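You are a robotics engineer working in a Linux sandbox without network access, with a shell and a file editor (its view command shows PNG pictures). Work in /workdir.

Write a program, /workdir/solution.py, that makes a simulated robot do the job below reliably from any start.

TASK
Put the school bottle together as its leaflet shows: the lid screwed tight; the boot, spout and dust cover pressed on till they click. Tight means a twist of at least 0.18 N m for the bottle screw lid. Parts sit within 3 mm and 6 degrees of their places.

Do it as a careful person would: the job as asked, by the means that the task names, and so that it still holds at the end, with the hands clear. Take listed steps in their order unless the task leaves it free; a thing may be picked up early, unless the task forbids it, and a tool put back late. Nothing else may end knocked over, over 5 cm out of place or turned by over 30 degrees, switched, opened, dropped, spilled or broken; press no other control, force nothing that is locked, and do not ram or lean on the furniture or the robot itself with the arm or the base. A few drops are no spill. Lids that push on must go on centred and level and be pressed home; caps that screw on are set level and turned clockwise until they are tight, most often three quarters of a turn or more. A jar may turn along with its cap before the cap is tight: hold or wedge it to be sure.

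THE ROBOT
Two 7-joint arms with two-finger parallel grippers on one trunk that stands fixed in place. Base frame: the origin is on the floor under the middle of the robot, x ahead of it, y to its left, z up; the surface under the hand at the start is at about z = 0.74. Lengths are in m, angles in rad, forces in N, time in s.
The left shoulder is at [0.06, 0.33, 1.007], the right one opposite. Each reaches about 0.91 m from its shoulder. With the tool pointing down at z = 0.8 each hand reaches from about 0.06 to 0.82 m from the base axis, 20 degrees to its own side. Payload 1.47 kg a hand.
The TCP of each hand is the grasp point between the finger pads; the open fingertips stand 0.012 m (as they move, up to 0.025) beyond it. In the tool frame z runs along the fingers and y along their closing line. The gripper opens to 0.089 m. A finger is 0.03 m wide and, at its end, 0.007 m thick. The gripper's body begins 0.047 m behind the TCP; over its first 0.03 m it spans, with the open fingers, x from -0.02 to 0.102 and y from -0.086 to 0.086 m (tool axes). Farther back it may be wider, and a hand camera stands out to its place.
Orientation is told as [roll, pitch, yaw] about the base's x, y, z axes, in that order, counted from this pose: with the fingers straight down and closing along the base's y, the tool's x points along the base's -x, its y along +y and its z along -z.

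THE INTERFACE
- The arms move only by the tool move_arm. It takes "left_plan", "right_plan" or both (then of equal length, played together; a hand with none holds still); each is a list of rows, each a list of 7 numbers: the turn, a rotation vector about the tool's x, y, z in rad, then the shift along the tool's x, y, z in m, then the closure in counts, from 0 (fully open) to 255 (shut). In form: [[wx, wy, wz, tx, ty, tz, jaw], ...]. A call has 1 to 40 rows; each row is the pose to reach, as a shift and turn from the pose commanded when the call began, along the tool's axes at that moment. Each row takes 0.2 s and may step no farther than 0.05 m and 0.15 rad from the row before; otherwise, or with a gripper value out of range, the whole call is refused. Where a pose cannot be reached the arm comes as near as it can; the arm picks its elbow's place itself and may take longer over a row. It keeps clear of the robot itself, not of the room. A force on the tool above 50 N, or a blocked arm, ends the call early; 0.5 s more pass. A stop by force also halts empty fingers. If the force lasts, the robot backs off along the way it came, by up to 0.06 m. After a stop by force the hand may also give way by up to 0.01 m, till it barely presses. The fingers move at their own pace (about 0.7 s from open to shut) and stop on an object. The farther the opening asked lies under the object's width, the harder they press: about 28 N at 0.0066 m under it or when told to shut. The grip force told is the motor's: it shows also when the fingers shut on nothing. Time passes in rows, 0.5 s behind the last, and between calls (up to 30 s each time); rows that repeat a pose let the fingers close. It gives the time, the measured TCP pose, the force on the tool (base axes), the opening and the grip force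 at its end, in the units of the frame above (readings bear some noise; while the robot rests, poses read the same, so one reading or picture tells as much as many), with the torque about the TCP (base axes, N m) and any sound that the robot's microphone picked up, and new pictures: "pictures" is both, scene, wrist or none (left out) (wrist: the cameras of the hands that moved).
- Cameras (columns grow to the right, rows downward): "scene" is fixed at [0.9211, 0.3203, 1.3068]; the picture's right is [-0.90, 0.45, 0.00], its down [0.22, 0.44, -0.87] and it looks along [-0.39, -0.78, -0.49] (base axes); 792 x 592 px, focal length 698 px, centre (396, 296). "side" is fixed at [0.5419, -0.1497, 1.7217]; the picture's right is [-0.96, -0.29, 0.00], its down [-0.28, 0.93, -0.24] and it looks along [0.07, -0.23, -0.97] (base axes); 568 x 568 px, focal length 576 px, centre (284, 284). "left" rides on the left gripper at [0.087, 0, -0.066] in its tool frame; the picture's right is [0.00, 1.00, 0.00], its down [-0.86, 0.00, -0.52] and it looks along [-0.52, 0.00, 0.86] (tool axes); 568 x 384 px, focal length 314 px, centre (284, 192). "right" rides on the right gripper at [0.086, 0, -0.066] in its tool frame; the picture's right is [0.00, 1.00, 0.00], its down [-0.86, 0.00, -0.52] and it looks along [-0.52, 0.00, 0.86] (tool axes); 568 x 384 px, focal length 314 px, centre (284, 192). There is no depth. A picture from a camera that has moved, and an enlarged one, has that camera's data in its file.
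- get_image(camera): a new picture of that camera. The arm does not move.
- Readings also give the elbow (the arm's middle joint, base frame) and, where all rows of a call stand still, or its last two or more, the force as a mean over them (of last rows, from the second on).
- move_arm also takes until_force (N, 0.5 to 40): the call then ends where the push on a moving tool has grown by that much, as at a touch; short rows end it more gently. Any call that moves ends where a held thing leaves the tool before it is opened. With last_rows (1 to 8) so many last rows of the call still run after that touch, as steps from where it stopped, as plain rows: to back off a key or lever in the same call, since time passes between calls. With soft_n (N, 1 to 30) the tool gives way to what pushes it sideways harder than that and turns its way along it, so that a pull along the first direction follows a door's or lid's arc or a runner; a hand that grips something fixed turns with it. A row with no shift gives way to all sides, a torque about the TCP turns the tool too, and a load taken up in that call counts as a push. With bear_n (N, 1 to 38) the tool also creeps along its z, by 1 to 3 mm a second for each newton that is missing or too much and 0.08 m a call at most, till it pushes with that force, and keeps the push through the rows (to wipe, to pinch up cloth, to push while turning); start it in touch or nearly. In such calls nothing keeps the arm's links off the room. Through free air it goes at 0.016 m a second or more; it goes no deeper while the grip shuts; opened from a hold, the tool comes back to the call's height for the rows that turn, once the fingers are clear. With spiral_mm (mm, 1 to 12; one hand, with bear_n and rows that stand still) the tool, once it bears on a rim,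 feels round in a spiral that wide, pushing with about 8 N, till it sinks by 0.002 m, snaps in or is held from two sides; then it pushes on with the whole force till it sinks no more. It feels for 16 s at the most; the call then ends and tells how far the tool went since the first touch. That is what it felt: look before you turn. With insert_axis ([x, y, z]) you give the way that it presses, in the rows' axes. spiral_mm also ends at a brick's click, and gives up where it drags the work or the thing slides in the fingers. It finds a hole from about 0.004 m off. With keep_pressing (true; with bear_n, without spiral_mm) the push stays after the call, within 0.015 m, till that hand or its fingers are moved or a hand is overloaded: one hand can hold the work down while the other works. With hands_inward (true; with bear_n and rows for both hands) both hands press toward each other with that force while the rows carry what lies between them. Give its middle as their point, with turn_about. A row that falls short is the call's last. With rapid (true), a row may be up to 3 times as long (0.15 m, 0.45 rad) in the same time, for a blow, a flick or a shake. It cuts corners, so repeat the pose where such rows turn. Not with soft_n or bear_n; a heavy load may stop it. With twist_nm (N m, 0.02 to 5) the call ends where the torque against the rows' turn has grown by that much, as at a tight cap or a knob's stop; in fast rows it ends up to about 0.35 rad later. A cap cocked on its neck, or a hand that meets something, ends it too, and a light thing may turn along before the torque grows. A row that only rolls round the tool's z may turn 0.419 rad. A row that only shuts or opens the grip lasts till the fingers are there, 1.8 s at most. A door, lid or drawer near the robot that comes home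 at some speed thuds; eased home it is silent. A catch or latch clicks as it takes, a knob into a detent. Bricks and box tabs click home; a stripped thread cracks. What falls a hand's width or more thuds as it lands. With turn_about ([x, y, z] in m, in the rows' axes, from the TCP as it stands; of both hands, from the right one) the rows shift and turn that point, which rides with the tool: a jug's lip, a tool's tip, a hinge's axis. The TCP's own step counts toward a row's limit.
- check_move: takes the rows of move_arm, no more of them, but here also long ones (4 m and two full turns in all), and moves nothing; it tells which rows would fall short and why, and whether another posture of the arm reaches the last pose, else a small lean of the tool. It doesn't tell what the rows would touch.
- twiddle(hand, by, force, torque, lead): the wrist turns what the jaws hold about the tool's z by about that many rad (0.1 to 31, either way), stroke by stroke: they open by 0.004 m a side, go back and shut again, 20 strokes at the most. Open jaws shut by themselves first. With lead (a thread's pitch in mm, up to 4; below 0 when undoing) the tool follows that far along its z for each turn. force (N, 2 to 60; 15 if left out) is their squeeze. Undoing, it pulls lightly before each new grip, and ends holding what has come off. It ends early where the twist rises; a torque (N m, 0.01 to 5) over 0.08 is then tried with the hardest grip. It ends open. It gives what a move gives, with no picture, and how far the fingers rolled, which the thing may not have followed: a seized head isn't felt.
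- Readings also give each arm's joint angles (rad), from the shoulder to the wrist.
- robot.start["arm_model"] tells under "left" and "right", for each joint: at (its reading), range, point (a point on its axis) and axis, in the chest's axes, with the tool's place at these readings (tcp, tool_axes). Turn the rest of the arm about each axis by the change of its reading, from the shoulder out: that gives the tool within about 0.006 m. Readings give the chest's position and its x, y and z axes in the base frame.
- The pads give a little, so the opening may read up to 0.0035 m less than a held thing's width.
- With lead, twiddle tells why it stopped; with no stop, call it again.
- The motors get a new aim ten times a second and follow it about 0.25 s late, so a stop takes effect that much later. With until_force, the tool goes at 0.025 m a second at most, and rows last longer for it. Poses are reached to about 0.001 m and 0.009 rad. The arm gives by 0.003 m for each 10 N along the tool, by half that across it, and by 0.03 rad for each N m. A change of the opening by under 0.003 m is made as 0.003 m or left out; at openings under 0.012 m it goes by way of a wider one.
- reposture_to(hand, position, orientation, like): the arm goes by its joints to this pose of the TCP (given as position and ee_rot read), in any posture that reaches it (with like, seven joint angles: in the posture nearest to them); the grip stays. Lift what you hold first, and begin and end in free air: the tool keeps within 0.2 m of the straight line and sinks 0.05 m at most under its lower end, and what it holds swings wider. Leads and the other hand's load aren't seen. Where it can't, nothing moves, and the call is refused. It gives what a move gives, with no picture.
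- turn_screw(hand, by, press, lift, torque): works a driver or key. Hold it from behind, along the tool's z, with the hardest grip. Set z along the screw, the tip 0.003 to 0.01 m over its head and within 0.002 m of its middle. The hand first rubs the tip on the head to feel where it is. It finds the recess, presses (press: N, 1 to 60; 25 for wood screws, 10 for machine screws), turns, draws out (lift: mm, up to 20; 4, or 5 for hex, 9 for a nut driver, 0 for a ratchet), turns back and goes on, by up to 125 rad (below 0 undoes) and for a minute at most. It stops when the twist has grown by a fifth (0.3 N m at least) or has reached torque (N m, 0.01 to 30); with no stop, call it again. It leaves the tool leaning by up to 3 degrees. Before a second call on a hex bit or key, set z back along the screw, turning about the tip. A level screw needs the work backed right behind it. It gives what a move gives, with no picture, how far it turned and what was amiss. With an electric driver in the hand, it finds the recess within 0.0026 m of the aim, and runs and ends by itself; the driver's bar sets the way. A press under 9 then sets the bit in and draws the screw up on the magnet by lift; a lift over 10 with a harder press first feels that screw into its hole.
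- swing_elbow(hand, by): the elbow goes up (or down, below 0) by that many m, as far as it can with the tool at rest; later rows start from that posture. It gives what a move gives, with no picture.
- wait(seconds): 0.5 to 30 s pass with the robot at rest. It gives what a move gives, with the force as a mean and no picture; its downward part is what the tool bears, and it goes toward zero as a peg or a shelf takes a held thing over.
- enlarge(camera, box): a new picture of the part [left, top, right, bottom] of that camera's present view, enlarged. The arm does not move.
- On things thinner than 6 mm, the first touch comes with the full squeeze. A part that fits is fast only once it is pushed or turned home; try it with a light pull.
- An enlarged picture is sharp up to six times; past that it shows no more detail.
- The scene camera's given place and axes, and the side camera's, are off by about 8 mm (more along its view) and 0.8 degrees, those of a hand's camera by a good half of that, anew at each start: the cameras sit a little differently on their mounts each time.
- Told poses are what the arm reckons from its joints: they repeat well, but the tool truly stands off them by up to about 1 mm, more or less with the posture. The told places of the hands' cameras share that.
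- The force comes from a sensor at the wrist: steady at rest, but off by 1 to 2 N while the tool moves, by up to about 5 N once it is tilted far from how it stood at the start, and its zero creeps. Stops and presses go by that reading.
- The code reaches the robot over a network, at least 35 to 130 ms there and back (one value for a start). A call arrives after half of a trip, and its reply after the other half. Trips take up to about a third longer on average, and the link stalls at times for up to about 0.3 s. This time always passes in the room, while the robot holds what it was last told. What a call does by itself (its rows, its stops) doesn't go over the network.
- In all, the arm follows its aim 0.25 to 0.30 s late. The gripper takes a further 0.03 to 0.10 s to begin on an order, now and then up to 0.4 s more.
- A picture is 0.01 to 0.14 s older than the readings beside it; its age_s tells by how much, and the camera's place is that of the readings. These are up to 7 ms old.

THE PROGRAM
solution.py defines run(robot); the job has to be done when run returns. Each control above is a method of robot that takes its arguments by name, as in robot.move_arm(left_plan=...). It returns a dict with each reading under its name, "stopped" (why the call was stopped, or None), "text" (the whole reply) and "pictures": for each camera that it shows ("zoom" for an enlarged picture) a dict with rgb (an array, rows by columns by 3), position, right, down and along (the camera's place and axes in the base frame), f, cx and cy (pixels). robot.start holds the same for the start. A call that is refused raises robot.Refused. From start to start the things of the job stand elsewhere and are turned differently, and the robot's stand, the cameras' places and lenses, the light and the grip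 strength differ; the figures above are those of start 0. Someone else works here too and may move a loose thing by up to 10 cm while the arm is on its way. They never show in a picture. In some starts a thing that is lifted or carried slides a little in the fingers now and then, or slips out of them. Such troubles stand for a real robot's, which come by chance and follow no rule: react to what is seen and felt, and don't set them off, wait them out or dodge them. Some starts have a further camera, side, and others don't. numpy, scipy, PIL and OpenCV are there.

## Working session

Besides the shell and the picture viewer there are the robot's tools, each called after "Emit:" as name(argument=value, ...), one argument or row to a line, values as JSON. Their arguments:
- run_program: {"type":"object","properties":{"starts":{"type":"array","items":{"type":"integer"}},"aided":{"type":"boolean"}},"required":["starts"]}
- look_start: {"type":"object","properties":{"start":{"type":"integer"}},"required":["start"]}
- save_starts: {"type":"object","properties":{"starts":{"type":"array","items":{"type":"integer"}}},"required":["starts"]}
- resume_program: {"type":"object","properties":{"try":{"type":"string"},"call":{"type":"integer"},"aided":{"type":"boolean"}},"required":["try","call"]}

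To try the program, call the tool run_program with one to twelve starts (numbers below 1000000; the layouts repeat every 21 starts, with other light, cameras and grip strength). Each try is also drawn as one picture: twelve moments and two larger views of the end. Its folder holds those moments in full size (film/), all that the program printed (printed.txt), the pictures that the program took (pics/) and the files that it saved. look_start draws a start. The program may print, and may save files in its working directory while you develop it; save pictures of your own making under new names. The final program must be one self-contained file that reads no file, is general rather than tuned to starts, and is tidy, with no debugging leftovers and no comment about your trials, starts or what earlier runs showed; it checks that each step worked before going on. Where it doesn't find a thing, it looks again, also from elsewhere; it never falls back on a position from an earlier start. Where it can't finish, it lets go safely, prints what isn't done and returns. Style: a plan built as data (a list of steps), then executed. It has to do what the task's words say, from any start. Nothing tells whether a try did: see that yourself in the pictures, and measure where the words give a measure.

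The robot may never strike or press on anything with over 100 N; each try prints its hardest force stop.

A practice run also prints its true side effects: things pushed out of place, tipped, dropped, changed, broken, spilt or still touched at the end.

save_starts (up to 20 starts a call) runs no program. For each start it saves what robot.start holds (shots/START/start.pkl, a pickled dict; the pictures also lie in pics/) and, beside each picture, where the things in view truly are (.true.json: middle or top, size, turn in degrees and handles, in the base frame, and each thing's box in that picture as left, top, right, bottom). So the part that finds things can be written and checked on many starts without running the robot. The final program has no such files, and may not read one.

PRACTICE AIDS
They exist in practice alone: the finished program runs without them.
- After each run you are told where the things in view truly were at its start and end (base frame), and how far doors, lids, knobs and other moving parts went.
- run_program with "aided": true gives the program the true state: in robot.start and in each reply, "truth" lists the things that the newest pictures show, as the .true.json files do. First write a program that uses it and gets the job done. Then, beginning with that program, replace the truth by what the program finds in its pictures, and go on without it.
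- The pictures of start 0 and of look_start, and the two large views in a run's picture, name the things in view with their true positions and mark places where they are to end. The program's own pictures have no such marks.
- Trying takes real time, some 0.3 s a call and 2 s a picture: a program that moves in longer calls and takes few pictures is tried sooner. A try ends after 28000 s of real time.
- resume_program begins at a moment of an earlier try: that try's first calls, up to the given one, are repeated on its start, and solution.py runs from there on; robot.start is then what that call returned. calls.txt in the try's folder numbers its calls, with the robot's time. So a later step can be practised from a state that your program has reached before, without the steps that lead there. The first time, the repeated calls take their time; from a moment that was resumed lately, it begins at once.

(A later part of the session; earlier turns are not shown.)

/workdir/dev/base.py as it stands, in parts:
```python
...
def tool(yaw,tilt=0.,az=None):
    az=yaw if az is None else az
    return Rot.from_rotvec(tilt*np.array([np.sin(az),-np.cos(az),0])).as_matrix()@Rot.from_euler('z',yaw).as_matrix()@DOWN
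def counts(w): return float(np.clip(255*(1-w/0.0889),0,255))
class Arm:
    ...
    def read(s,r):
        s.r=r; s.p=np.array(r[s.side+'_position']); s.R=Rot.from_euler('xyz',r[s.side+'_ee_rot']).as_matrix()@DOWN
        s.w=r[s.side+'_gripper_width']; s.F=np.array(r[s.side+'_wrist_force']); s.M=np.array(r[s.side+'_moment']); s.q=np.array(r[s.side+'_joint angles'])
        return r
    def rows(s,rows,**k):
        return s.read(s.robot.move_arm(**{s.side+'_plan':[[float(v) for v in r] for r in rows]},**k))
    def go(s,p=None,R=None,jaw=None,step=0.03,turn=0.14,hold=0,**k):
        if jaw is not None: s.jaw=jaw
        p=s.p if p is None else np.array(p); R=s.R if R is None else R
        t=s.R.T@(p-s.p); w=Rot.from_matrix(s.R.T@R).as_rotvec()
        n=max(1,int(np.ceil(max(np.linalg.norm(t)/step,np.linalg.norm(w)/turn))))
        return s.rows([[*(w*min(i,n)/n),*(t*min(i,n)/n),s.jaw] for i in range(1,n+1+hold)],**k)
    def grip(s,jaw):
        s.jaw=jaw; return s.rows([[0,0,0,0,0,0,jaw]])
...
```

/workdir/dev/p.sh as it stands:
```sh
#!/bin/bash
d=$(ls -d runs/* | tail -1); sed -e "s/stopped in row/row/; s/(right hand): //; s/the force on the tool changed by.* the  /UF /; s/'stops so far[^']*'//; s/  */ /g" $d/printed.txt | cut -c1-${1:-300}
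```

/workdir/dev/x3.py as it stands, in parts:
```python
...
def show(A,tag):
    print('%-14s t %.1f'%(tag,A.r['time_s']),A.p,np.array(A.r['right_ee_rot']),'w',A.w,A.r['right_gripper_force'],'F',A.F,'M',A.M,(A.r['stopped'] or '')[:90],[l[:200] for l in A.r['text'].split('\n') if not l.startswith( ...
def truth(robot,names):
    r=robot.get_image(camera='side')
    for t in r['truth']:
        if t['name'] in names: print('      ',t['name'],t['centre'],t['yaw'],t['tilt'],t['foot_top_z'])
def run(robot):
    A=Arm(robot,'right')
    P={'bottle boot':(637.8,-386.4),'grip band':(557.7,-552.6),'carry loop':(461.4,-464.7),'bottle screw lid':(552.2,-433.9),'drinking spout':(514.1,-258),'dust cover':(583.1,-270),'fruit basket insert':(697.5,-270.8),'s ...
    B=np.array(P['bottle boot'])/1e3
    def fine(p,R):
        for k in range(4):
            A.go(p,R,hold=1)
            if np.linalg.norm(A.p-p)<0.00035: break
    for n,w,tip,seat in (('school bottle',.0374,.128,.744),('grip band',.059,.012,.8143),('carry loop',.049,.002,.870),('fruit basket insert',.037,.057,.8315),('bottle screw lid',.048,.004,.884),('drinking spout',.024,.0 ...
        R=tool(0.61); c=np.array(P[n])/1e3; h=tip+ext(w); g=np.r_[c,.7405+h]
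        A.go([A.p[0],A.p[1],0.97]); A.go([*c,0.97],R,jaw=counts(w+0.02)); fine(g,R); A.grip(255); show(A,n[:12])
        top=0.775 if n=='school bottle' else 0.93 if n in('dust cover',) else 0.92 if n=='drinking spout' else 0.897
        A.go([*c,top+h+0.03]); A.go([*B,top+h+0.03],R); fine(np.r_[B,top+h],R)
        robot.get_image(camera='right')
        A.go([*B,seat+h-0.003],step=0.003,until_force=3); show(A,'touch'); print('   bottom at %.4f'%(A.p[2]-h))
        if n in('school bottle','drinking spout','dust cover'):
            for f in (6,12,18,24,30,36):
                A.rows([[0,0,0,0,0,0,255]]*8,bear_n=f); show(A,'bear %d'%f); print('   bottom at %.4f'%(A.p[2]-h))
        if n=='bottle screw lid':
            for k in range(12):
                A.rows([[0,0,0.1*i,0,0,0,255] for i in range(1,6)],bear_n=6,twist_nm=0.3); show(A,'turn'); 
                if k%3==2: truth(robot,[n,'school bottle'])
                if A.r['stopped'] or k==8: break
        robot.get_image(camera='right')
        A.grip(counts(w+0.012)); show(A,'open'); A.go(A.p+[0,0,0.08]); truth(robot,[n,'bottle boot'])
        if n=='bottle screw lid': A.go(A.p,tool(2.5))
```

View /workdir/dev/m0.png

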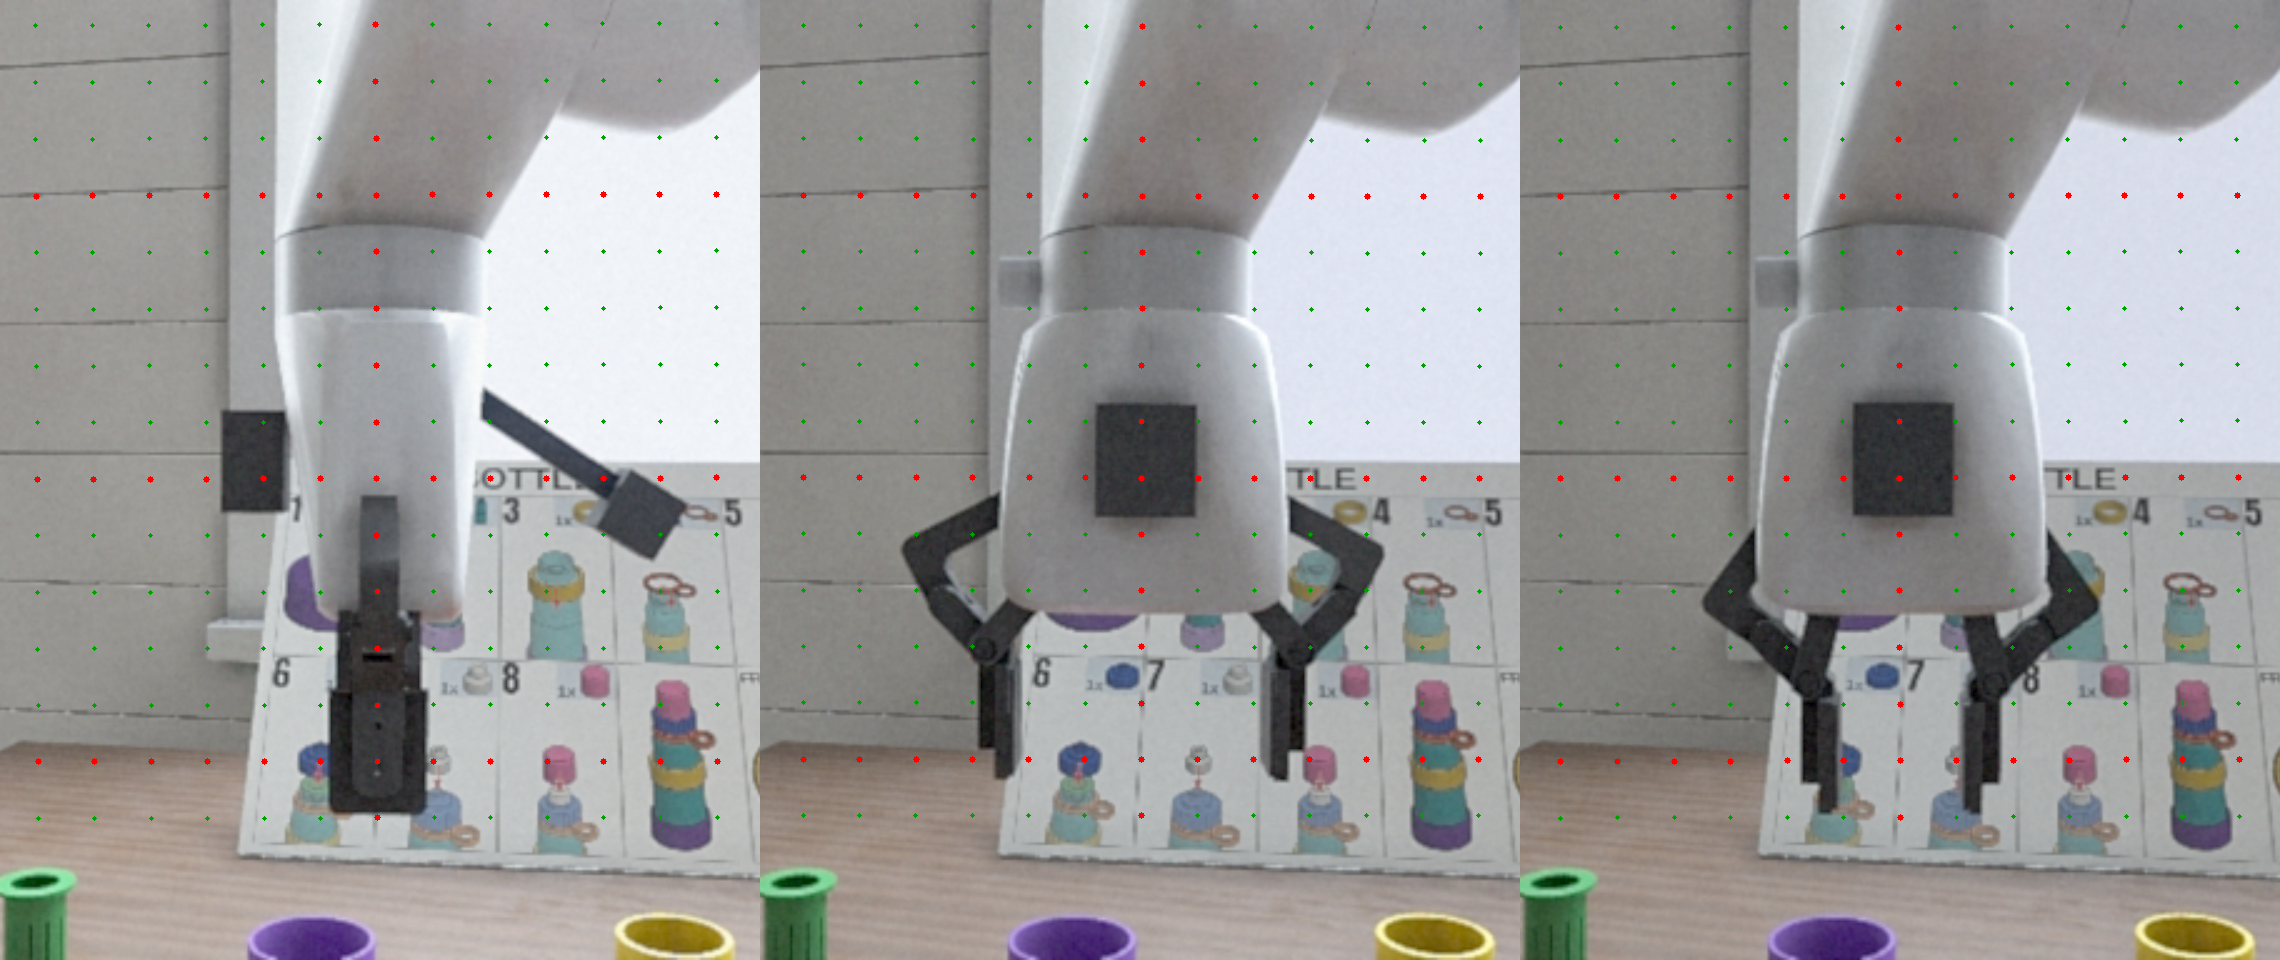

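```bash
cd /workdir; python3 - <<'E'
s=open('dev/x3.py').read()
s=s[:s.index("def run")]+'''def run(robot):
    A=Arm(robot,'right'); n='bottle screw lid'; B=np.array([.6392,-.3887])
    def fine(p,R):
        for k in range(4):
            A.go(p,R,hold=1)
            if np.linalg.norm(A.p-p)<0.00035: break
    A.jaw=counts(0.065)
    A.go(A.p,tool(3.)); R=tool(5.5); A.go(A.p,R); fine(np.r_[B,.9115],R); A.grip(255); show(A,'grip')
    f=8
    for k in range(22):
        A.rows([[0,0,0.04*i,0,0,0,255] for i in range(1,6)],bear_n=f,twist_nm=0.5); show(A,'turn %d'%f)
        truth(robot,[n,'school bottle'])
        if abs(A.M[2])>0.08: f=min(f+5,33)
        if abs(A.M[2])>0.45 or 'crack' in A.r['text']: break
    for k in range(14):
        A.rows([[0,0,-0.02*i,0,0,0,255] for i in range(1,3)],bear_n=25); show(A,'back')
    truth(robot,[n,'school bottle'])
    A.grip(counts(0.06)); show(A,'open'); A.go(A.p+[0,0,0.08]); truth(robot,[n,'bottle boot'])
'''
open('dev/x5.py','w').write(s)
E
cat dev/base.py dev/x5.py > solution.py; tail -4 runs/009_start4/calls.txt
```

```text
121 171.9 s move_arm
122 173.3 s move_arm
123 173.4 s get_image
124 173.6 s get_image
```

Emit:
resume_program(
  try="009_start4",
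  call=124,
  aided=true,
)

```text
start 4: the program ran to its end; ended at 246 s after 69 calls; force stops 0; side effects: none; picture: runs/010_start4/film.png
truly, at the start (base frame, m): bottle boot middle [0.638, -0.386, 0.755], turned -122.0 degrees; grip band middle [0.558, -0.552, 0.751], turned -66.0 degrees; carry loop middle [0.452, -0.471, 0.744], turned -145.0 degrees; fruit basket insert middle [0.698, -0.271, 0.771], turned -61.0 degrees; school bottle middle [0.747, -0.152, 0.813], turned -116.0 degrees; bottle screw lid middle [0.552, -0.434, 0.755], turned -120.0 degrees; drinking spout middle [0.514, -0.258, 0.752], turned -111.0 degrees; dust cover middle [0.583, -0.27, 0.757], turned -129.0 degrees; green felt marker middle [0.302, -0.588, 0.748], turned -41.0 degrees; pink felt marker middle [0.338, -0.624, 0.748], turned -48.0 degrees; red felt marker middle [0.382, -0.669, 0.748], turned -43.0 degrees; blue felt marker middle [0.419, -0.705, 0.748], turned -49.0 degrees; yellow marker cap middle [0.238, -0.692, 0.759], turned -45.0 degrees; purple marker cap middle [0.194, -0.648, 0.759], turned -45.0 degrees; pink marker cap middle [0.198, -0.731, 0.759], turned -45.0 degrees; red marker cap middle [0.154, -0.687, 0.759], turned -45.0 degrees
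truly, at the end (base frame, m): bottle boot middle [0.643, -0.39, 0.755], turned -147.0 degrees; grip band middle [0.643, -0.391, 0.825], turned -91.0 degrees; carry loop middle [0.63, -0.393, 0.873], turned -170.0 degrees; fruit basket insert middle [0.643, -0.391, 0.862], turned -86.0 degrees; school bottle middle [0.643, -0.39, 0.818], turned -140.0 degrees; bottle screw lid middle [0.643, -0.39, 0.897], turned -38.0 degrees; drinking spout middle [0.514, -0.258, 0.752], turned -111.0 degrees; dust cover middle [0.583, -0.27, 0.757], turned -129.0 degrees; school bottle leaflet middle [0.777, -0.676, 0.873], turned -131.0 degrees; packed supply bin middle [0.673, 0.43, 0.906], turned -51.0 degrees; red felt marker middle [0.382, -0.669, 0.748], turned -43.0 degrees; pink felt marker middle [0.338, -0.624, 0.748], turned -48.0 degrees; blue felt marker middle [0.419, -0.705, 0.748], turned -49.0 degrees; green felt marker middle [0.302, -0.588, 0.748], turned -41.0 degrees; backpack middle [0.632, 0.379, 0.796], turned 135.0 degrees
 0.911]
turn 8         t 228.4 [ 0.6418 -0.3887  0.9094] [-0.007  0.001  1.096] w 0.0475 27.5 F [ 0.5 -0.1  8.1] M [0.04 0.06 0.03]  []
       school bottle [0.642, -0.389, 0.818] -143.0 0 [0.744, 0.891]
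       bottle screw lid [0.642, -0.389, 0.897] -70.0 0 [0.882, 0.911]
back           t 229.6 [ 0.6421 -0.3888  0.9094] [-0.008  0.     1.134] w 0.0475 28.1 F [-4.4  0.7 21.8] M [ 0.02  0.37 -0.05]  []
back           t 230.7 [ 0.6423 -0.3889  0.9092] [-0.012 -0.002  1.175] w 0.0475 27.4 F [-6.6  0.4 24.9] M [ 0.07  0.35 -0.06]  []
back           t 231.7 [ 0.643  -0.389   0.9092] [-0.012 -0.002  1.215] w 0.0475 27.8 F [-5.7  0.6 24.4] M [ 0.07  0.25 -0.02]  []
back           t 232.8 [ 0.6431 -0.3893  0.9091] [-0.012 -0.002  1.251] w 0.0475 27.4 F [-5.7  0.9 24.7] M [0.07 0.3  0.01]  []
back           t 233.8 [ 0.6428 -0.3895  0.909 ] [-0.016 -0.002  1.293] w 0.0475 28.3 F [-3.6  0.9 24.6] M [ 0.06  0.26 -0.06]  []
back           t 234.9 [ 0.6429 -0.3895  0.909 ] [-0.015 -0.002  1.339] w 0.0475 28.0 F [-4.4  0.8 25.4] M [ 0.06  0.25 -0.05]  []
back           t 235.9 [ 0.643  -0.3895  0.909 ] [-0.016  0.     1.373] w 0.0475 28.4 F [-3.7  0.4 23.7] M [ 0.06  0.21 -0.04]  []
back           t 237.0 [ 0.6432 -0.3895  0.909 ] [-0.016  0.     1.414] w 0.0475 27.8 F [-4.5 -0.2 25.4] M [ 0.06  0.25 -0.06]  []
back           t 238.1 [ 0.6431 -0.3897  0.9091] [-0.015  0.002  1.459] w 0.0475 28.3 F [-3.7  0.7 23.7] M [ 0.07  0.23 -0.05]  []
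back           t 239.1 [ 0.6432 -0.3897  0.9091] [-0.016  0.004  1.492] w 0.0475 27.9 F [-4.6 -0.1 25.3] M [ 0.08  0.24 -0.06]  []
back           t 240.2 [ 0.6434 -0.3897  0.9091] [-0.016  0.004  1.536] w 0.0475 28.0 F [-4.5 -0.1 25.3] M [ 0.05  0.24 -0.05]  []
back           t 241.2 [ 0.6435 -0.3897  0.9091] [-0.016  0.006  1.57 ] w 0.0475 28.0 F [-4.6 -0.3 25.4] M [ 0.05  0.24 -0.05]  []
back           t 242.3 [ 0.6436 -0.3898  0.909 ] [-0.017  0.003  1.614] w 0.0475 27.9 F [-3.8 -0.6 24.6] M [-0.06  0.26 -0.04]  []
back           t 243.3 [ 0.6435 -0.3896  0.909 ] [-0.019  0.009  1.651] w 0.0475 28.3 F [-1.6 -0.3 23.9] M [ 0.02  0.26 -0.06]  []
       school bottle [0.644, -0.39, 0.818] -140.0 0 [0.744, 0.891]
       bottle screw lid [0.644, -0.39, 0.897] -38.0 0 [0.882, 0.912]
open           t 245.0 [ 0.644  -0.3895  0.908 ] [-0.019  0.008  1.653] w 0.0597 0.1 F [ 0.2 -0.1  0.5] M [0.03 0.04 0.  ]  []
       bottle boot [0.643, -0.39, 0.755] -147.0 0 [0.74, 0.77]
       bottle screw lid [0.643, -0.39, 0.897] -38.0 0 [0.882, 0.912]
```

```bash
cd /workdir; dev/p.sh | head -48
```

```text
grip t 188.5 [ 0.6389 -0.3891 0.9114] [-0.004 0. -0.784] w 0.0475 27.4 F [0. 0. 0.3] M [ 0.02 -0.02 0. ] []
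turn 8 t 190.2 [ 0.6403 -0.3893 0.9112] [-0.007 -0.004 -0.984] w 0.0475 28.0 F [-1.1 -1.1 9. ] M [0. 0.21 0.03] []
 school bottle [0.64, -0.39, 0.818] -136.0 0 [0.744, 0.891]
 bottle screw lid [0.64, -0.39, 0.898] 171.0 0 [0.884, 0.913]
turn 8 t 191.9 [ 0.6403 -0.3895 0.9111] [-0.005 -0.002 -1.18 ] w 0.0475 28.2 F [-0.7 -0.5 7.8] M [-0.1 0.19 0.02] []
 school bottle [0.64, -0.39, 0.818] -136.0 0 [0.744, 0.891]
 bottle screw lid [0.64, -0.39, 0.898] 160.0 0 [0.883, 0.913]
turn 8 t 193.8 [ 0.6404 -0.3893 0.911 ] [-0.005 -0.004 -1.384] w 0.0475 27.7 F [-0.8 -1.3 8. ] M [0.08 0.14 0.02] []
 school bottle [0.64, -0.39, 0.818] -136.0 0 [0.744, 0.891]
 bottle screw lid [0.64, -0.39, 0.898] 148.0 0 [0.883, 0.913]
turn 8 t 195.5 [ 0.6404 -0.3893 0.9109] [-0.005 -0.005 -1.587] w 0.0475 27.8 F [-0.5 -1.4 7.8] M [0.07 0.21 0.03] []
 school bottle [0.64, -0.39, 0.818] -137.0 0 [0.744, 0.891]
 bottle screw lid [0.64, -0.39, 0.898] 136.0 0 [0.883, 0.913]
turn 8 t 197.3 [ 0.6404 -0.3894 0.9108] [-0.003 -0.003 -1.782] w 0.0475 28.3 F [-0.5 -0.4 6.8] M [0.13 0.16 0.02] []
 school bottle [0.64, -0.39, 0.818] -137.0 0 [0.744, 0.891]
 bottle screw lid [0.64, -0.39, 0.898] 125.0 0 [0.883, 0.913]
turn 8 t 199.1 [ 0.6403 -0.3895 0.9107] [-0.004 -0.002 -1.983] w 0.0475 27.4 F [-0.5 -0.4 7.1] M [0.1 0.18 0.02] []
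 school bottle [0.64, -0.39, 0.818] -137.0 0 [0.744, 0.891]
 bottle screw lid [0.64, -0.39, 0.898] 113.0 0 [0.883, 0.913]
turn 8 t 200.9 [ 0.6402 -0.3894 0.9105] [-0.004 -0.002 -2.182] w 0.0475 27.6 F [-0.9 -1.1 7.3] M [0.08 0.2 0.03] []
 school bottle [0.64, -0.39, 0.818] -137.0 0 [0.744, 0.891]
 bottle screw lid [0.64, -0.39, 0.898] 102.0 0 [0.883, 0.913]
turn 8 t 202.7 [ 0.6403 -0.3895 0.9104] [-0.004 0. -2.386] w 0.0475 28.3 F [-1.3 -0.5 7.7] M [0.09 0.16 0.03] []
 school bottle [0.64, -0.39, 0.818] -137.0 0 [0.744, 0.891]
 bottle screw lid [0.64, -0.39, 0.898] 90.0 0 [0.883, 0.913]
turn 8 t 204.7 [ 0.6403 -0.3888 0.9106] [ 0. -0.002 -2.581] w 0.0475 27.6 F [-1.1 -0.7 7.8] M [0.19 0.19 0.03] []
 school bottle [0.64, -0.39, 0.818] -137.0 0 [0.744, 0.891]
 bottle screw lid [0.64, -0.389, 0.898] 79.0 0 [0.883, 0.913]
turn 8 t 206.5 [ 0.6403 -0.3892 0.9104] [-0.002 0.002 -2.787] w 0.0475 27.9 F [-1.2 -0.8 7.6] M [0.16 0.16 0.03] []
 school bottle [0.64, -0.39, 0.818] -137.0 0 [0.744, 0.891]
 bottle screw lid [0.64, -0.39, 0.898] 67.0 0 [0.883, 0.912]
turn 8 t 208.3 [ 0.6403 -0.3893 0.9103] [-0.003 0.004 -2.984] w 0.0475 28.0 F [-1.2 -0.4 7.5] M [0.26 0.17 0.03] []
 school bottle [0.641, -0.39, 0.818] -137.0 0 [0.744, 0.891]
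 bottle screw lid [0.641, -0.39, 0.897] 56.0 0 [0.883, 0.912]
turn 8 t 210.1 [ 0.6405 -0.3893 0.9102] [-0.003 0.005 3.103] w 0.0475 27.8 F [-0.7 -0.3 8. ] M [ 0.14 -0.06 0.02] []
 school bottle [0.641, -0.39, 0.818] -137.0 0 [0.744, 0.891]
 bottle screw lid [0.641, -0.39, 0.897] 45.0 0 [0.883, 0.912]
turn 8 t 212.0 [ 0.6404 -0.3891 0.9101] [-0.003 0.004 2.901] w 0.0475 27.9 F [-1.2 -0.1 6.9] M [ 0.12 -0.08 0.01] []
 school bottle [0.641, -0.389, 0.818] -138.0 0 [0.744, 0.891]
 bottle screw lid [0.641, -0.389, 0.897] 33.0 0 [0.882, 0.912]
turn 8 t 213.8 [ 0.6408 -0.3888 0.9101] [-0.005 0.002 2.704] w 0.0475 27.1 F [-1.5 0.3 7.3] M [ 0.04 -0.04 0. ] []
 school bottle [0.641, -0.389, 0.818] -139.0 0 [0.744, 0.891]
 bottle screw lid [0.641, -0.389, 0.897] 22.0 0 [0.882, 0.912]
turn 8 t 215.6 [ 0.6405 -0.3884 0.9098] [-0.005 0.005 2.498] w 0.0475 27.9 F [-0.5 0.8 8. ] M [ 0.08 -0.05 0.03] []
 school bottle [0.641, -0.389, 0.818] -140.0 0 [0.744, 0.891]
 bottle screw lid [0.641, -0.389, 0.897] 10.0 0 [0.882, 0.912]
turn 8 t 217.4 [ 0.6407 -0.3883 0.9097] [-0.007 0.005 2.306] w 0.0475 28.1 F [-0.1 0.9 7.8] M [-0.01 -0.01 0.02] []
 school bottle [0.641, -0.388, 0.818] -141.0 0 [0.744, 0.891]
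```

```bash
cd /workdir; python3 - <<'E'
s=open('dev/x3.py').read()
s=s[:s.index("def run")]+'''def run(robot):
    A=Arm(robot,'right'); n='bottle screw lid'; B=np.array([.643,-.390])
    def fine(p,R):
        for k in range(4):
            A.go(p,R,hold=1)
            if np.linalg.norm(A.p-p)<0.00035: break
    A.jaw=counts(0.065)
    A.go(A.p,tool(3.)); R=tool(5.8); A.go(A.p,R); fine(np.r_[B,.9105],R); A.grip(255); show(A,'grip')
    f=8; d=0.05
    for k in range(30):
        A.rows([[0,0,d*i,0,0,0,255] for i in range(1,6)],bear_n=f,twist_nm=0.5); show(A,'turn %d'%f)
        if abs(A.M[2])>0.06: f=min(f+4,33); d=0.02; truth(robot,[n,'school bottle'])
        if abs(A.M[2])>0.45 or 'crack' in A.r['text'] or A.q[6]>2.9: break
    for k in range(10):
        A.rows([[0,0,-0.015*i,0,0,0,255] for i in range(1,3)],bear_n=30); show(A,'back')
    truth(robot,[n,'school bottle'])
    A.grip(counts(0.06)); show(A,'open'); A.go(A.p+[0,0,0.08]); truth(robot,[n,'bottle boot'])
'''
open('dev/x5.py','w').write(s)
E
cat dev/base.py dev/x5.py > solution.py; tail -2 runs/010_start4/calls.txt
```

```text
192 246.2 s move_arm
193 246.3 s get_image
```

Emit:
resume_program(
  try="010_start4",
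  call=193,
  aided=true,
)

```text
start 4: the program ran to its end; ended at 315 s after 47 calls; force stops 0; side effects: none; picture: runs/011_start4/film.png
truly, at the start (base frame, m): bottle boot middle [0.638, -0.386, 0.755], turned -122.0 degrees; grip band middle [0.558, -0.552, 0.751], turned -66.0 degrees; carry loop middle [0.452, -0.471, 0.744], turned -145.0 degrees; fruit basket insert middle [0.698, -0.271, 0.771], turned -61.0 degrees; school bottle middle [0.747, -0.152, 0.813], turned -116.0 degrees; bottle screw lid middle [0.552, -0.434, 0.755], turned -120.0 degrees; drinking spout middle [0.514, -0.258, 0.752], turned -111.0 degrees; dust cover middle [0.583, -0.27, 0.757], turned -129.0 degrees; green felt marker middle [0.302, -0.588, 0.748], turned -41.0 degrees; pink felt marker middle [0.338, -0.624, 0.748], turned -48.0 degrees; red felt marker middle [0.382, -0.669, 0.748], turned -43.0 degrees; blue felt marker middle [0.419, -0.705, 0.748], turned -49.0 degrees; yellow marker cap middle [0.238, -0.692, 0.759], turned -45.0 degrees; purple marker cap middle [0.194, -0.648, 0.759], turned -45.0 degrees; pink marker cap middle [0.198, -0.731, 0.759], turned -45.0 degrees; red marker cap middle [0.154, -0.687, 0.759], turned -45.0 degrees
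truly, at the end (base frame, m): bottle boot middle [0.646, -0.383, 0.755], turned 129.0 degrees; grip band middle [0.646, -0.382, 0.825], turned -170.0 degrees; carry loop middle [0.643, -0.371, 0.873], turned 104.0 degrees; school bottle middle [0.646, -0.383, 0.818], turned 141.0 degrees; bottle screw lid middle [0.646, -0.383, 0.895], turned 4.0 degrees; drinking spout middle [0.514, -0.258, 0.752], turned -111.0 degrees; dust cover middle [0.583, -0.27, 0.757], turned -129.0 degrees; school bottle leaflet middle [0.777, -0.676, 0.873], turned -131.0 degrees; packed supply bin middle [0.673, 0.43, 0.906], turned -51.0 degrees; red felt marker middle [0.382, -0.669, 0.748], turned -43.0 degrees; pink felt marker middle [0.338, -0.624, 0.748], turned -48.0 degrees; blue felt marker middle [0.419, -0.705, 0.748], turned -49.0 degrees; green felt marker middle [0.302, -0.588, 0.748], turned -41.0 degrees; backpack middle [0.632, 0.379, 0.796], turned 135.0 degrees
M [0.18 0.18 0.04]  []
turn 8         t 295.2 [ 0.6442 -0.3879  0.9093] [-0.003 -0.002  0.557] w 0.0481 27.1 F [1.3 1.4 6.7] M [ 0.29  0.15 -0.03]  []
turn 8         t 296.8 [ 0.6436 -0.3904  0.9093] [-0.002 -0.003  0.302] w 0.0481 27.9 F [-1.2 -0.1  8.4] M [0.14 0.07 0.01]  []
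turn 8         t 298.5 [ 0.6443 -0.3904  0.9095] [-0.004 -0.007  0.059] w 0.0481 28.2 F [-0.2 -0.5  7.8] M [0.12 0.08 0.08]  []
       school bottle [0.645, -0.391, 0.818] 131.0 0 [0.744, 0.891]
       bottle screw lid [0.645, -0.391, 0.895] -7.0 0 [0.88, 0.91]
turn 12        t 300.3 [ 0.6447 -0.3899  0.9092] [-0.002 -0.01  -0.04 ] w 0.0481 28.0 F [-0.5  0.3 11.6] M [0.09 0.13 0.11]  []
       school bottle [0.646, -0.391, 0.818] 126.0 0 [0.744, 0.891]
       bottle screw lid [0.646, -0.391, 0.895] -12.0 0 [0.88, 0.91]
back           t 301.5 [ 0.6457 -0.391   0.9066] [-0.007 -0.018 -0.016] w 0.0481 28.0 F [-4.2  0.8 21.5] M [ 0.16  0.09 -0.02]  []
back           t 302.6 [ 0.6463 -0.3914  0.9024] [-0.005 -0.021  0.009] w 0.0481 28.4 F [-3.4 -0.3 21.8] M [ 0.16  0.12 -0.05]  []
back           t 303.6 [ 0.647  -0.3916  0.901 ] [ 0.    -0.017  0.04 ] w 0.0481 27.2 F [-5.1 -0.9 26.9] M [0.37 0.17 0.01]  []
back           t 304.6 [ 0.647  -0.3917  0.901 ] [ 0.    -0.019  0.064] w 0.0481 27.6 F [-3.8 -0.7 29.4] M [ 0.38  0.33 -0.1 ]  []
back           t 305.7 [ 0.6472 -0.3918  0.901 ] [ 0.    -0.021  0.095] w 0.0481 27.4 F [-3.9 -0.5 29.1] M [ 0.41  0.33 -0.12]  []
back           t 306.7 [ 0.6474 -0.3919  0.901 ] [ 0.    -0.021  0.126] w 0.0481 27.3 F [-3.5  0.  29. ] M [ 0.39  0.38 -0.13]  []
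back           t 307.8 [ 0.6475 -0.3919  0.901 ] [ 0.002 -0.023  0.154] w 0.0481 27.5 F [-4.4  0.2 30.4] M [ 0.38  0.39 -0.13]  []
back           t 308.8 [ 0.6478 -0.3921  0.9009] [ 0.002 -0.021  0.187] w 0.0481 27.3 F [-3.7 -0.3 29.1] M [ 0.38  0.36 -0.14]  []
back           t 309.9 [ 0.6478 -0.392   0.9008] [ 0.    -0.023  0.215] w 0.0481 28.0 F [-2.1 -0.9 29.8] M [ 0.42  0.4  -0.13]  []
back           t 311.1 [ 0.6479 -0.392   0.9008] [ 0.    -0.022  0.248] w 0.0481 27.4 F [-1.8 -1.  29.4] M [ 0.41  0.43 -0.15]  []
       school bottle [0.647, -0.393, 0.818] 141.0 0 [0.744, 0.891]
       bottle screw lid [0.647, -0.392, 0.895] 3.0 0 [0.88, 0.91]
open           t 313.4 [ 0.6482 -0.3919  0.9007] [ 0.    -0.019  0.251] w 0.0597 0.0 F [ 0.4 -0.5 -0.1] M [0.07 0.06 0.  ]  []
       bottle boot [0.646, -0.383, 0.755] 129.0 0 [0.74, 0.77]
       bottle screw lid [0.646, -0.383, 0.895] 4.0 0 [0.88, 0.91]
```

```bash
cd /workdir; dev/p.sh | head -44
```

```text
grip t 260.1 [ 0.6424 -0.3897 0.9114] [-0.004 -0.002 -0.478] w 0.0481 27.2 F [0.4 0. 0.5] M [0. 0.05 0. ] []
turn 8 t 261.8 [ 0.6437 -0.3895 0.9115] [-0.003 -0.009 -0.724] w 0.0481 27.9 F [0.1 0.8 7.1] M [0.03 0.18 0.01] []
turn 8 t 263.4 [ 0.6443 -0.3904 0.9112] [-0.002 -0.011 -0.983] w 0.0481 28.2 F [1.8 0.5 6. ] M [ 0.08 0. -0.01] []
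turn 8 t 265.1 [ 0.6442 -0.3908 0.9111] [ 0. -0.011 -1.231] w 0.0481 27.7 F [ 1.4 -0.8 7.4] M [0.03 0.09 0.01] []
turn 8 t 266.7 [ 0.6439 -0.3911 0.9111] [ 0.003 -0.009 -1.482] w 0.0481 27.4 F [ 0.7 -1.2 8.1] M [0. 0.2 0.02] []
turn 8 t 268.4 [ 0.644 -0.3912 0.911 ] [ 0.005 -0.009 -1.733] w 0.0481 28.0 F [ 0. -0.7 8.2] M [0.14 0.3 0.02] []
turn 8 t 270.0 [ 0.6434 -0.3916 0.9111] [ 0.007 -0.003 -1.983] w 0.0481 27.8 F [ 1.1 -1. 6.8] M [0.06 0.17 0. ] []
turn 8 t 271.7 [ 0.6439 -0.3917 0.911 ] [ 0.005 -0.004 -2.23 ] w 0.0481 28.0 F [-0.1 -1.3 7.1] M [0.09 0.23 0.02] []
turn 8 t 273.3 [ 0.6438 -0.3916 0.9109] [ 0.007 0. -2.478] w 0.0481 28.2 F [-0.5 -1.1 8.3] M [0.13 0.22 0.03] []
turn 8 t 275.0 [ 0.6438 -0.3917 0.9108] [ 0.004 0. -2.731] w 0.0481 27.6 F [-0.7 -1.3 8.6] M [0.14 0.1 0.01] []
turn 8 t 276.8 [ 0.6436 -0.3916 0.9107] [ 0.005 0.004 -2.979] w 0.0481 27.9 F [-0.2 -0.8 7.3] M [0.06 0.02 0.01] []
turn 8 t 278.5 [ 0.6437 -0.3911 0.9107] [0.003 0.004 3.052] w 0.0481 27.8 F [-1. -0.8 7.4] M [0.1 0. 0. ] []
turn 8 t 280.1 [ 0.6435 -0.3903 0.9104] [0. 0.007 2.806] w 0.0481 28.4 F [-2. 0. 8.1] M [0.11 0.18 0.01] []
turn 8 t 281.8 [ 0.6437 -0.3899 0.9102] [-0.002 0.005 2.553] w 0.0481 27.3 F [-0.2 0.6 6.5] M [ 0.16 -0.09 0.02] []
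turn 8 t 283.5 [ 0.6442 -0.3895 0.9102] [-0.004 0.005 2.304] w 0.0481 27.1 F [-0.2 0.8 6.7] M [ 0.09 -0.11 0.02] []
turn 8 t 285.1 [ 0.6441 -0.3892 0.91 ] [-0.007 0.005 2.056] w 0.0481 27.7 F [0.3 0.7 7.7] M [ 0.04 -0.01 0.03] []
turn 8 t 286.8 [ 0.6446 -0.3895 0.9099] [-0.009 0.007 1.806] w 0.0481 27.1 F [1.1 0.7 7.4] M [0.04 0.03 0. ] []
turn 8 t 288.4 [ 0.645 -0.3899 0.9098] [-0.012 0.007 1.557] w 0.0481 27.9 F [ 1.7 -0.2 7.2] M [-0.01 -0.03 0.01] []
turn 8 t 290.2 [ 0.6445 -0.3908 0.91 ] [-0.014 0.005 1.305] w 0.0481 28.1 F [ 1.6 -0.8 6.5] M [-0.05 -0.02 0.02] []
turn 8 t 291.9 [ 0.6447 -0.3911 0.9098] [-0.01 0.003 1.058] w 0.0481 27.6 F [ 1.1 -1.4 8.4] M [0.03 0.1 0.01] []
turn 8 t 293.5 [ 0.6434 -0.3916 0.9095] [-0.005 0.007 0.803] w 0.0481 27.2 F [-2. -1.5 8.7] M [0.18 0.18 0.04] []
turn 8 t 295.2 [ 0.6442 -0.3879 0.9093] [-0.003 -0.002 0.557] w 0.0481 27.1 F [1.3 1.4 6.7] M [ 0.29 0.15 -0.03] []
turn 8 t 296.8 [ 0.6436 -0.3904 0.9093] [-0.002 -0.003 0.302] w 0.0481 27.9 F [-1.2 -0.1 8.4] M [0.14 0.07 0.01] []
turn 8 t 298.5 [ 0.6443 -0.3904 0.9095] [-0.004 -0.007 0.059] w 0.0481 28.2 F [-0.2 -0.5 7.8] M [0.12 0.08 0.08] []
 school bottle [0.645, -0.391, 0.818] 131.0 0 [0.744, 0.891]
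 bottle screw lid [0.645, -0.391, 0.895] -7.0 0 [0.88, 0.91]
turn 12 t 300.3 [ 0.6447 -0.3899 0.9092] [-0.002 -0.01 -0.04 ] w 0.0481 28.0 F [-0.5 0.3 11.6] M [0.09 0.13 0.11] []
 school bottle [0.646, -0.391, 0.818] 126.0 0 [0.744, 0.891]
 bottle screw lid [0.646, -0.391, 0.895] -12.0 0 [0.88, 0.91]
back t 301.5 [ 0.6457 -0.391 0.9066] [-0.007 -0.018 -0.016] w 0.0481 28.0 F [-4.2 0.8 21.5] M [ 0.16 0.09 -0.02] []
back t 302.6 [ 0.6463 -0.3914 0.9024] [-0.005 -0.021 0.009] w 0.0481 28.4 F [-3.4 -0.3 21.8] M [ 0.16 0.12 -0.05] []
back t 303.6 [ 0.647 -0.3916 0.901 ] [ 0. -0.017 0.04 ] w 0.0481 27.2 F [-5.1 -0.9 26.9] M [0.37 0.17 0.01] []
back t 304.6 [ 0.647 -0.3917 0.901 ] [ 0. -0.019 0.064] w 0.0481 27.6 F [-3.8 -0.7 29.4] M [ 0.38 0.33 -0.1 ] []
back t 305.7 [ 0.6472 -0.3918 0.901 ] [ 0. -0.021 0.095] w 0.0481 27.4 F [-3.9 -0.5 29.1] M [ 0.41 0.33 -0.12] []
back t 306.7 [ 0.6474 -0.3919 0.901 ] [ 0. -0.021 0.126] w 0.0481 27.3 F [-3.5 0. 29. ] M [ 0.39 0.38 -0.13] []
back t 307.8 [ 0.6475 -0.3919 0.901 ] [ 0.002 -0.023 0.154] w 0.0481 27.5 F [-4.4 0.2 30.4] M [ 0.38 0.39 -0.13] []
back t 308.8 [ 0.6478 -0.3921 0.9009] [ 0.002 -0.021 0.187] w 0.0481 27.3 F [-3.7 -0.3 29.1] M [ 0.38 0.36 -0.14] []
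back t 309.9 [ 0.6478 -0.392 0.9008] [ 0. -0.023 0.215] w 0.0481 28.0 F [-2.1 -0.9 29.8] M [ 0.42 0.4 -0.13] []
back t 311.1 [ 0.6479 -0.392 0.9008] [ 0. -0.022 0.248] w 0.0481 27.4 F [-1.8 -1. 29.4] M [ 0.41 0.43 -0.15] []
 school bottle [0.647, -0.393, 0.818] 141.0 0 [0.744, 0.891]
 bottle screw lid [0.647, -0.392, 0.895] 3.0 0 [0.88, 0.91]
open t 313.4 [ 0.6482 -0.3919 0.9007] [ 0. -0.019 0.251] w 0.0597 0.0 F [ 0.4 -0.5 -0.1] M [0.07 0.06 0. ] []
 bottle boot [0.646, -0.383, 0.755] 129.0 0 [0.74, 0.77]
 bottle screw lid [0.646, -0.383, 0.895] 4.0 0 [0.88, 0.91]
```

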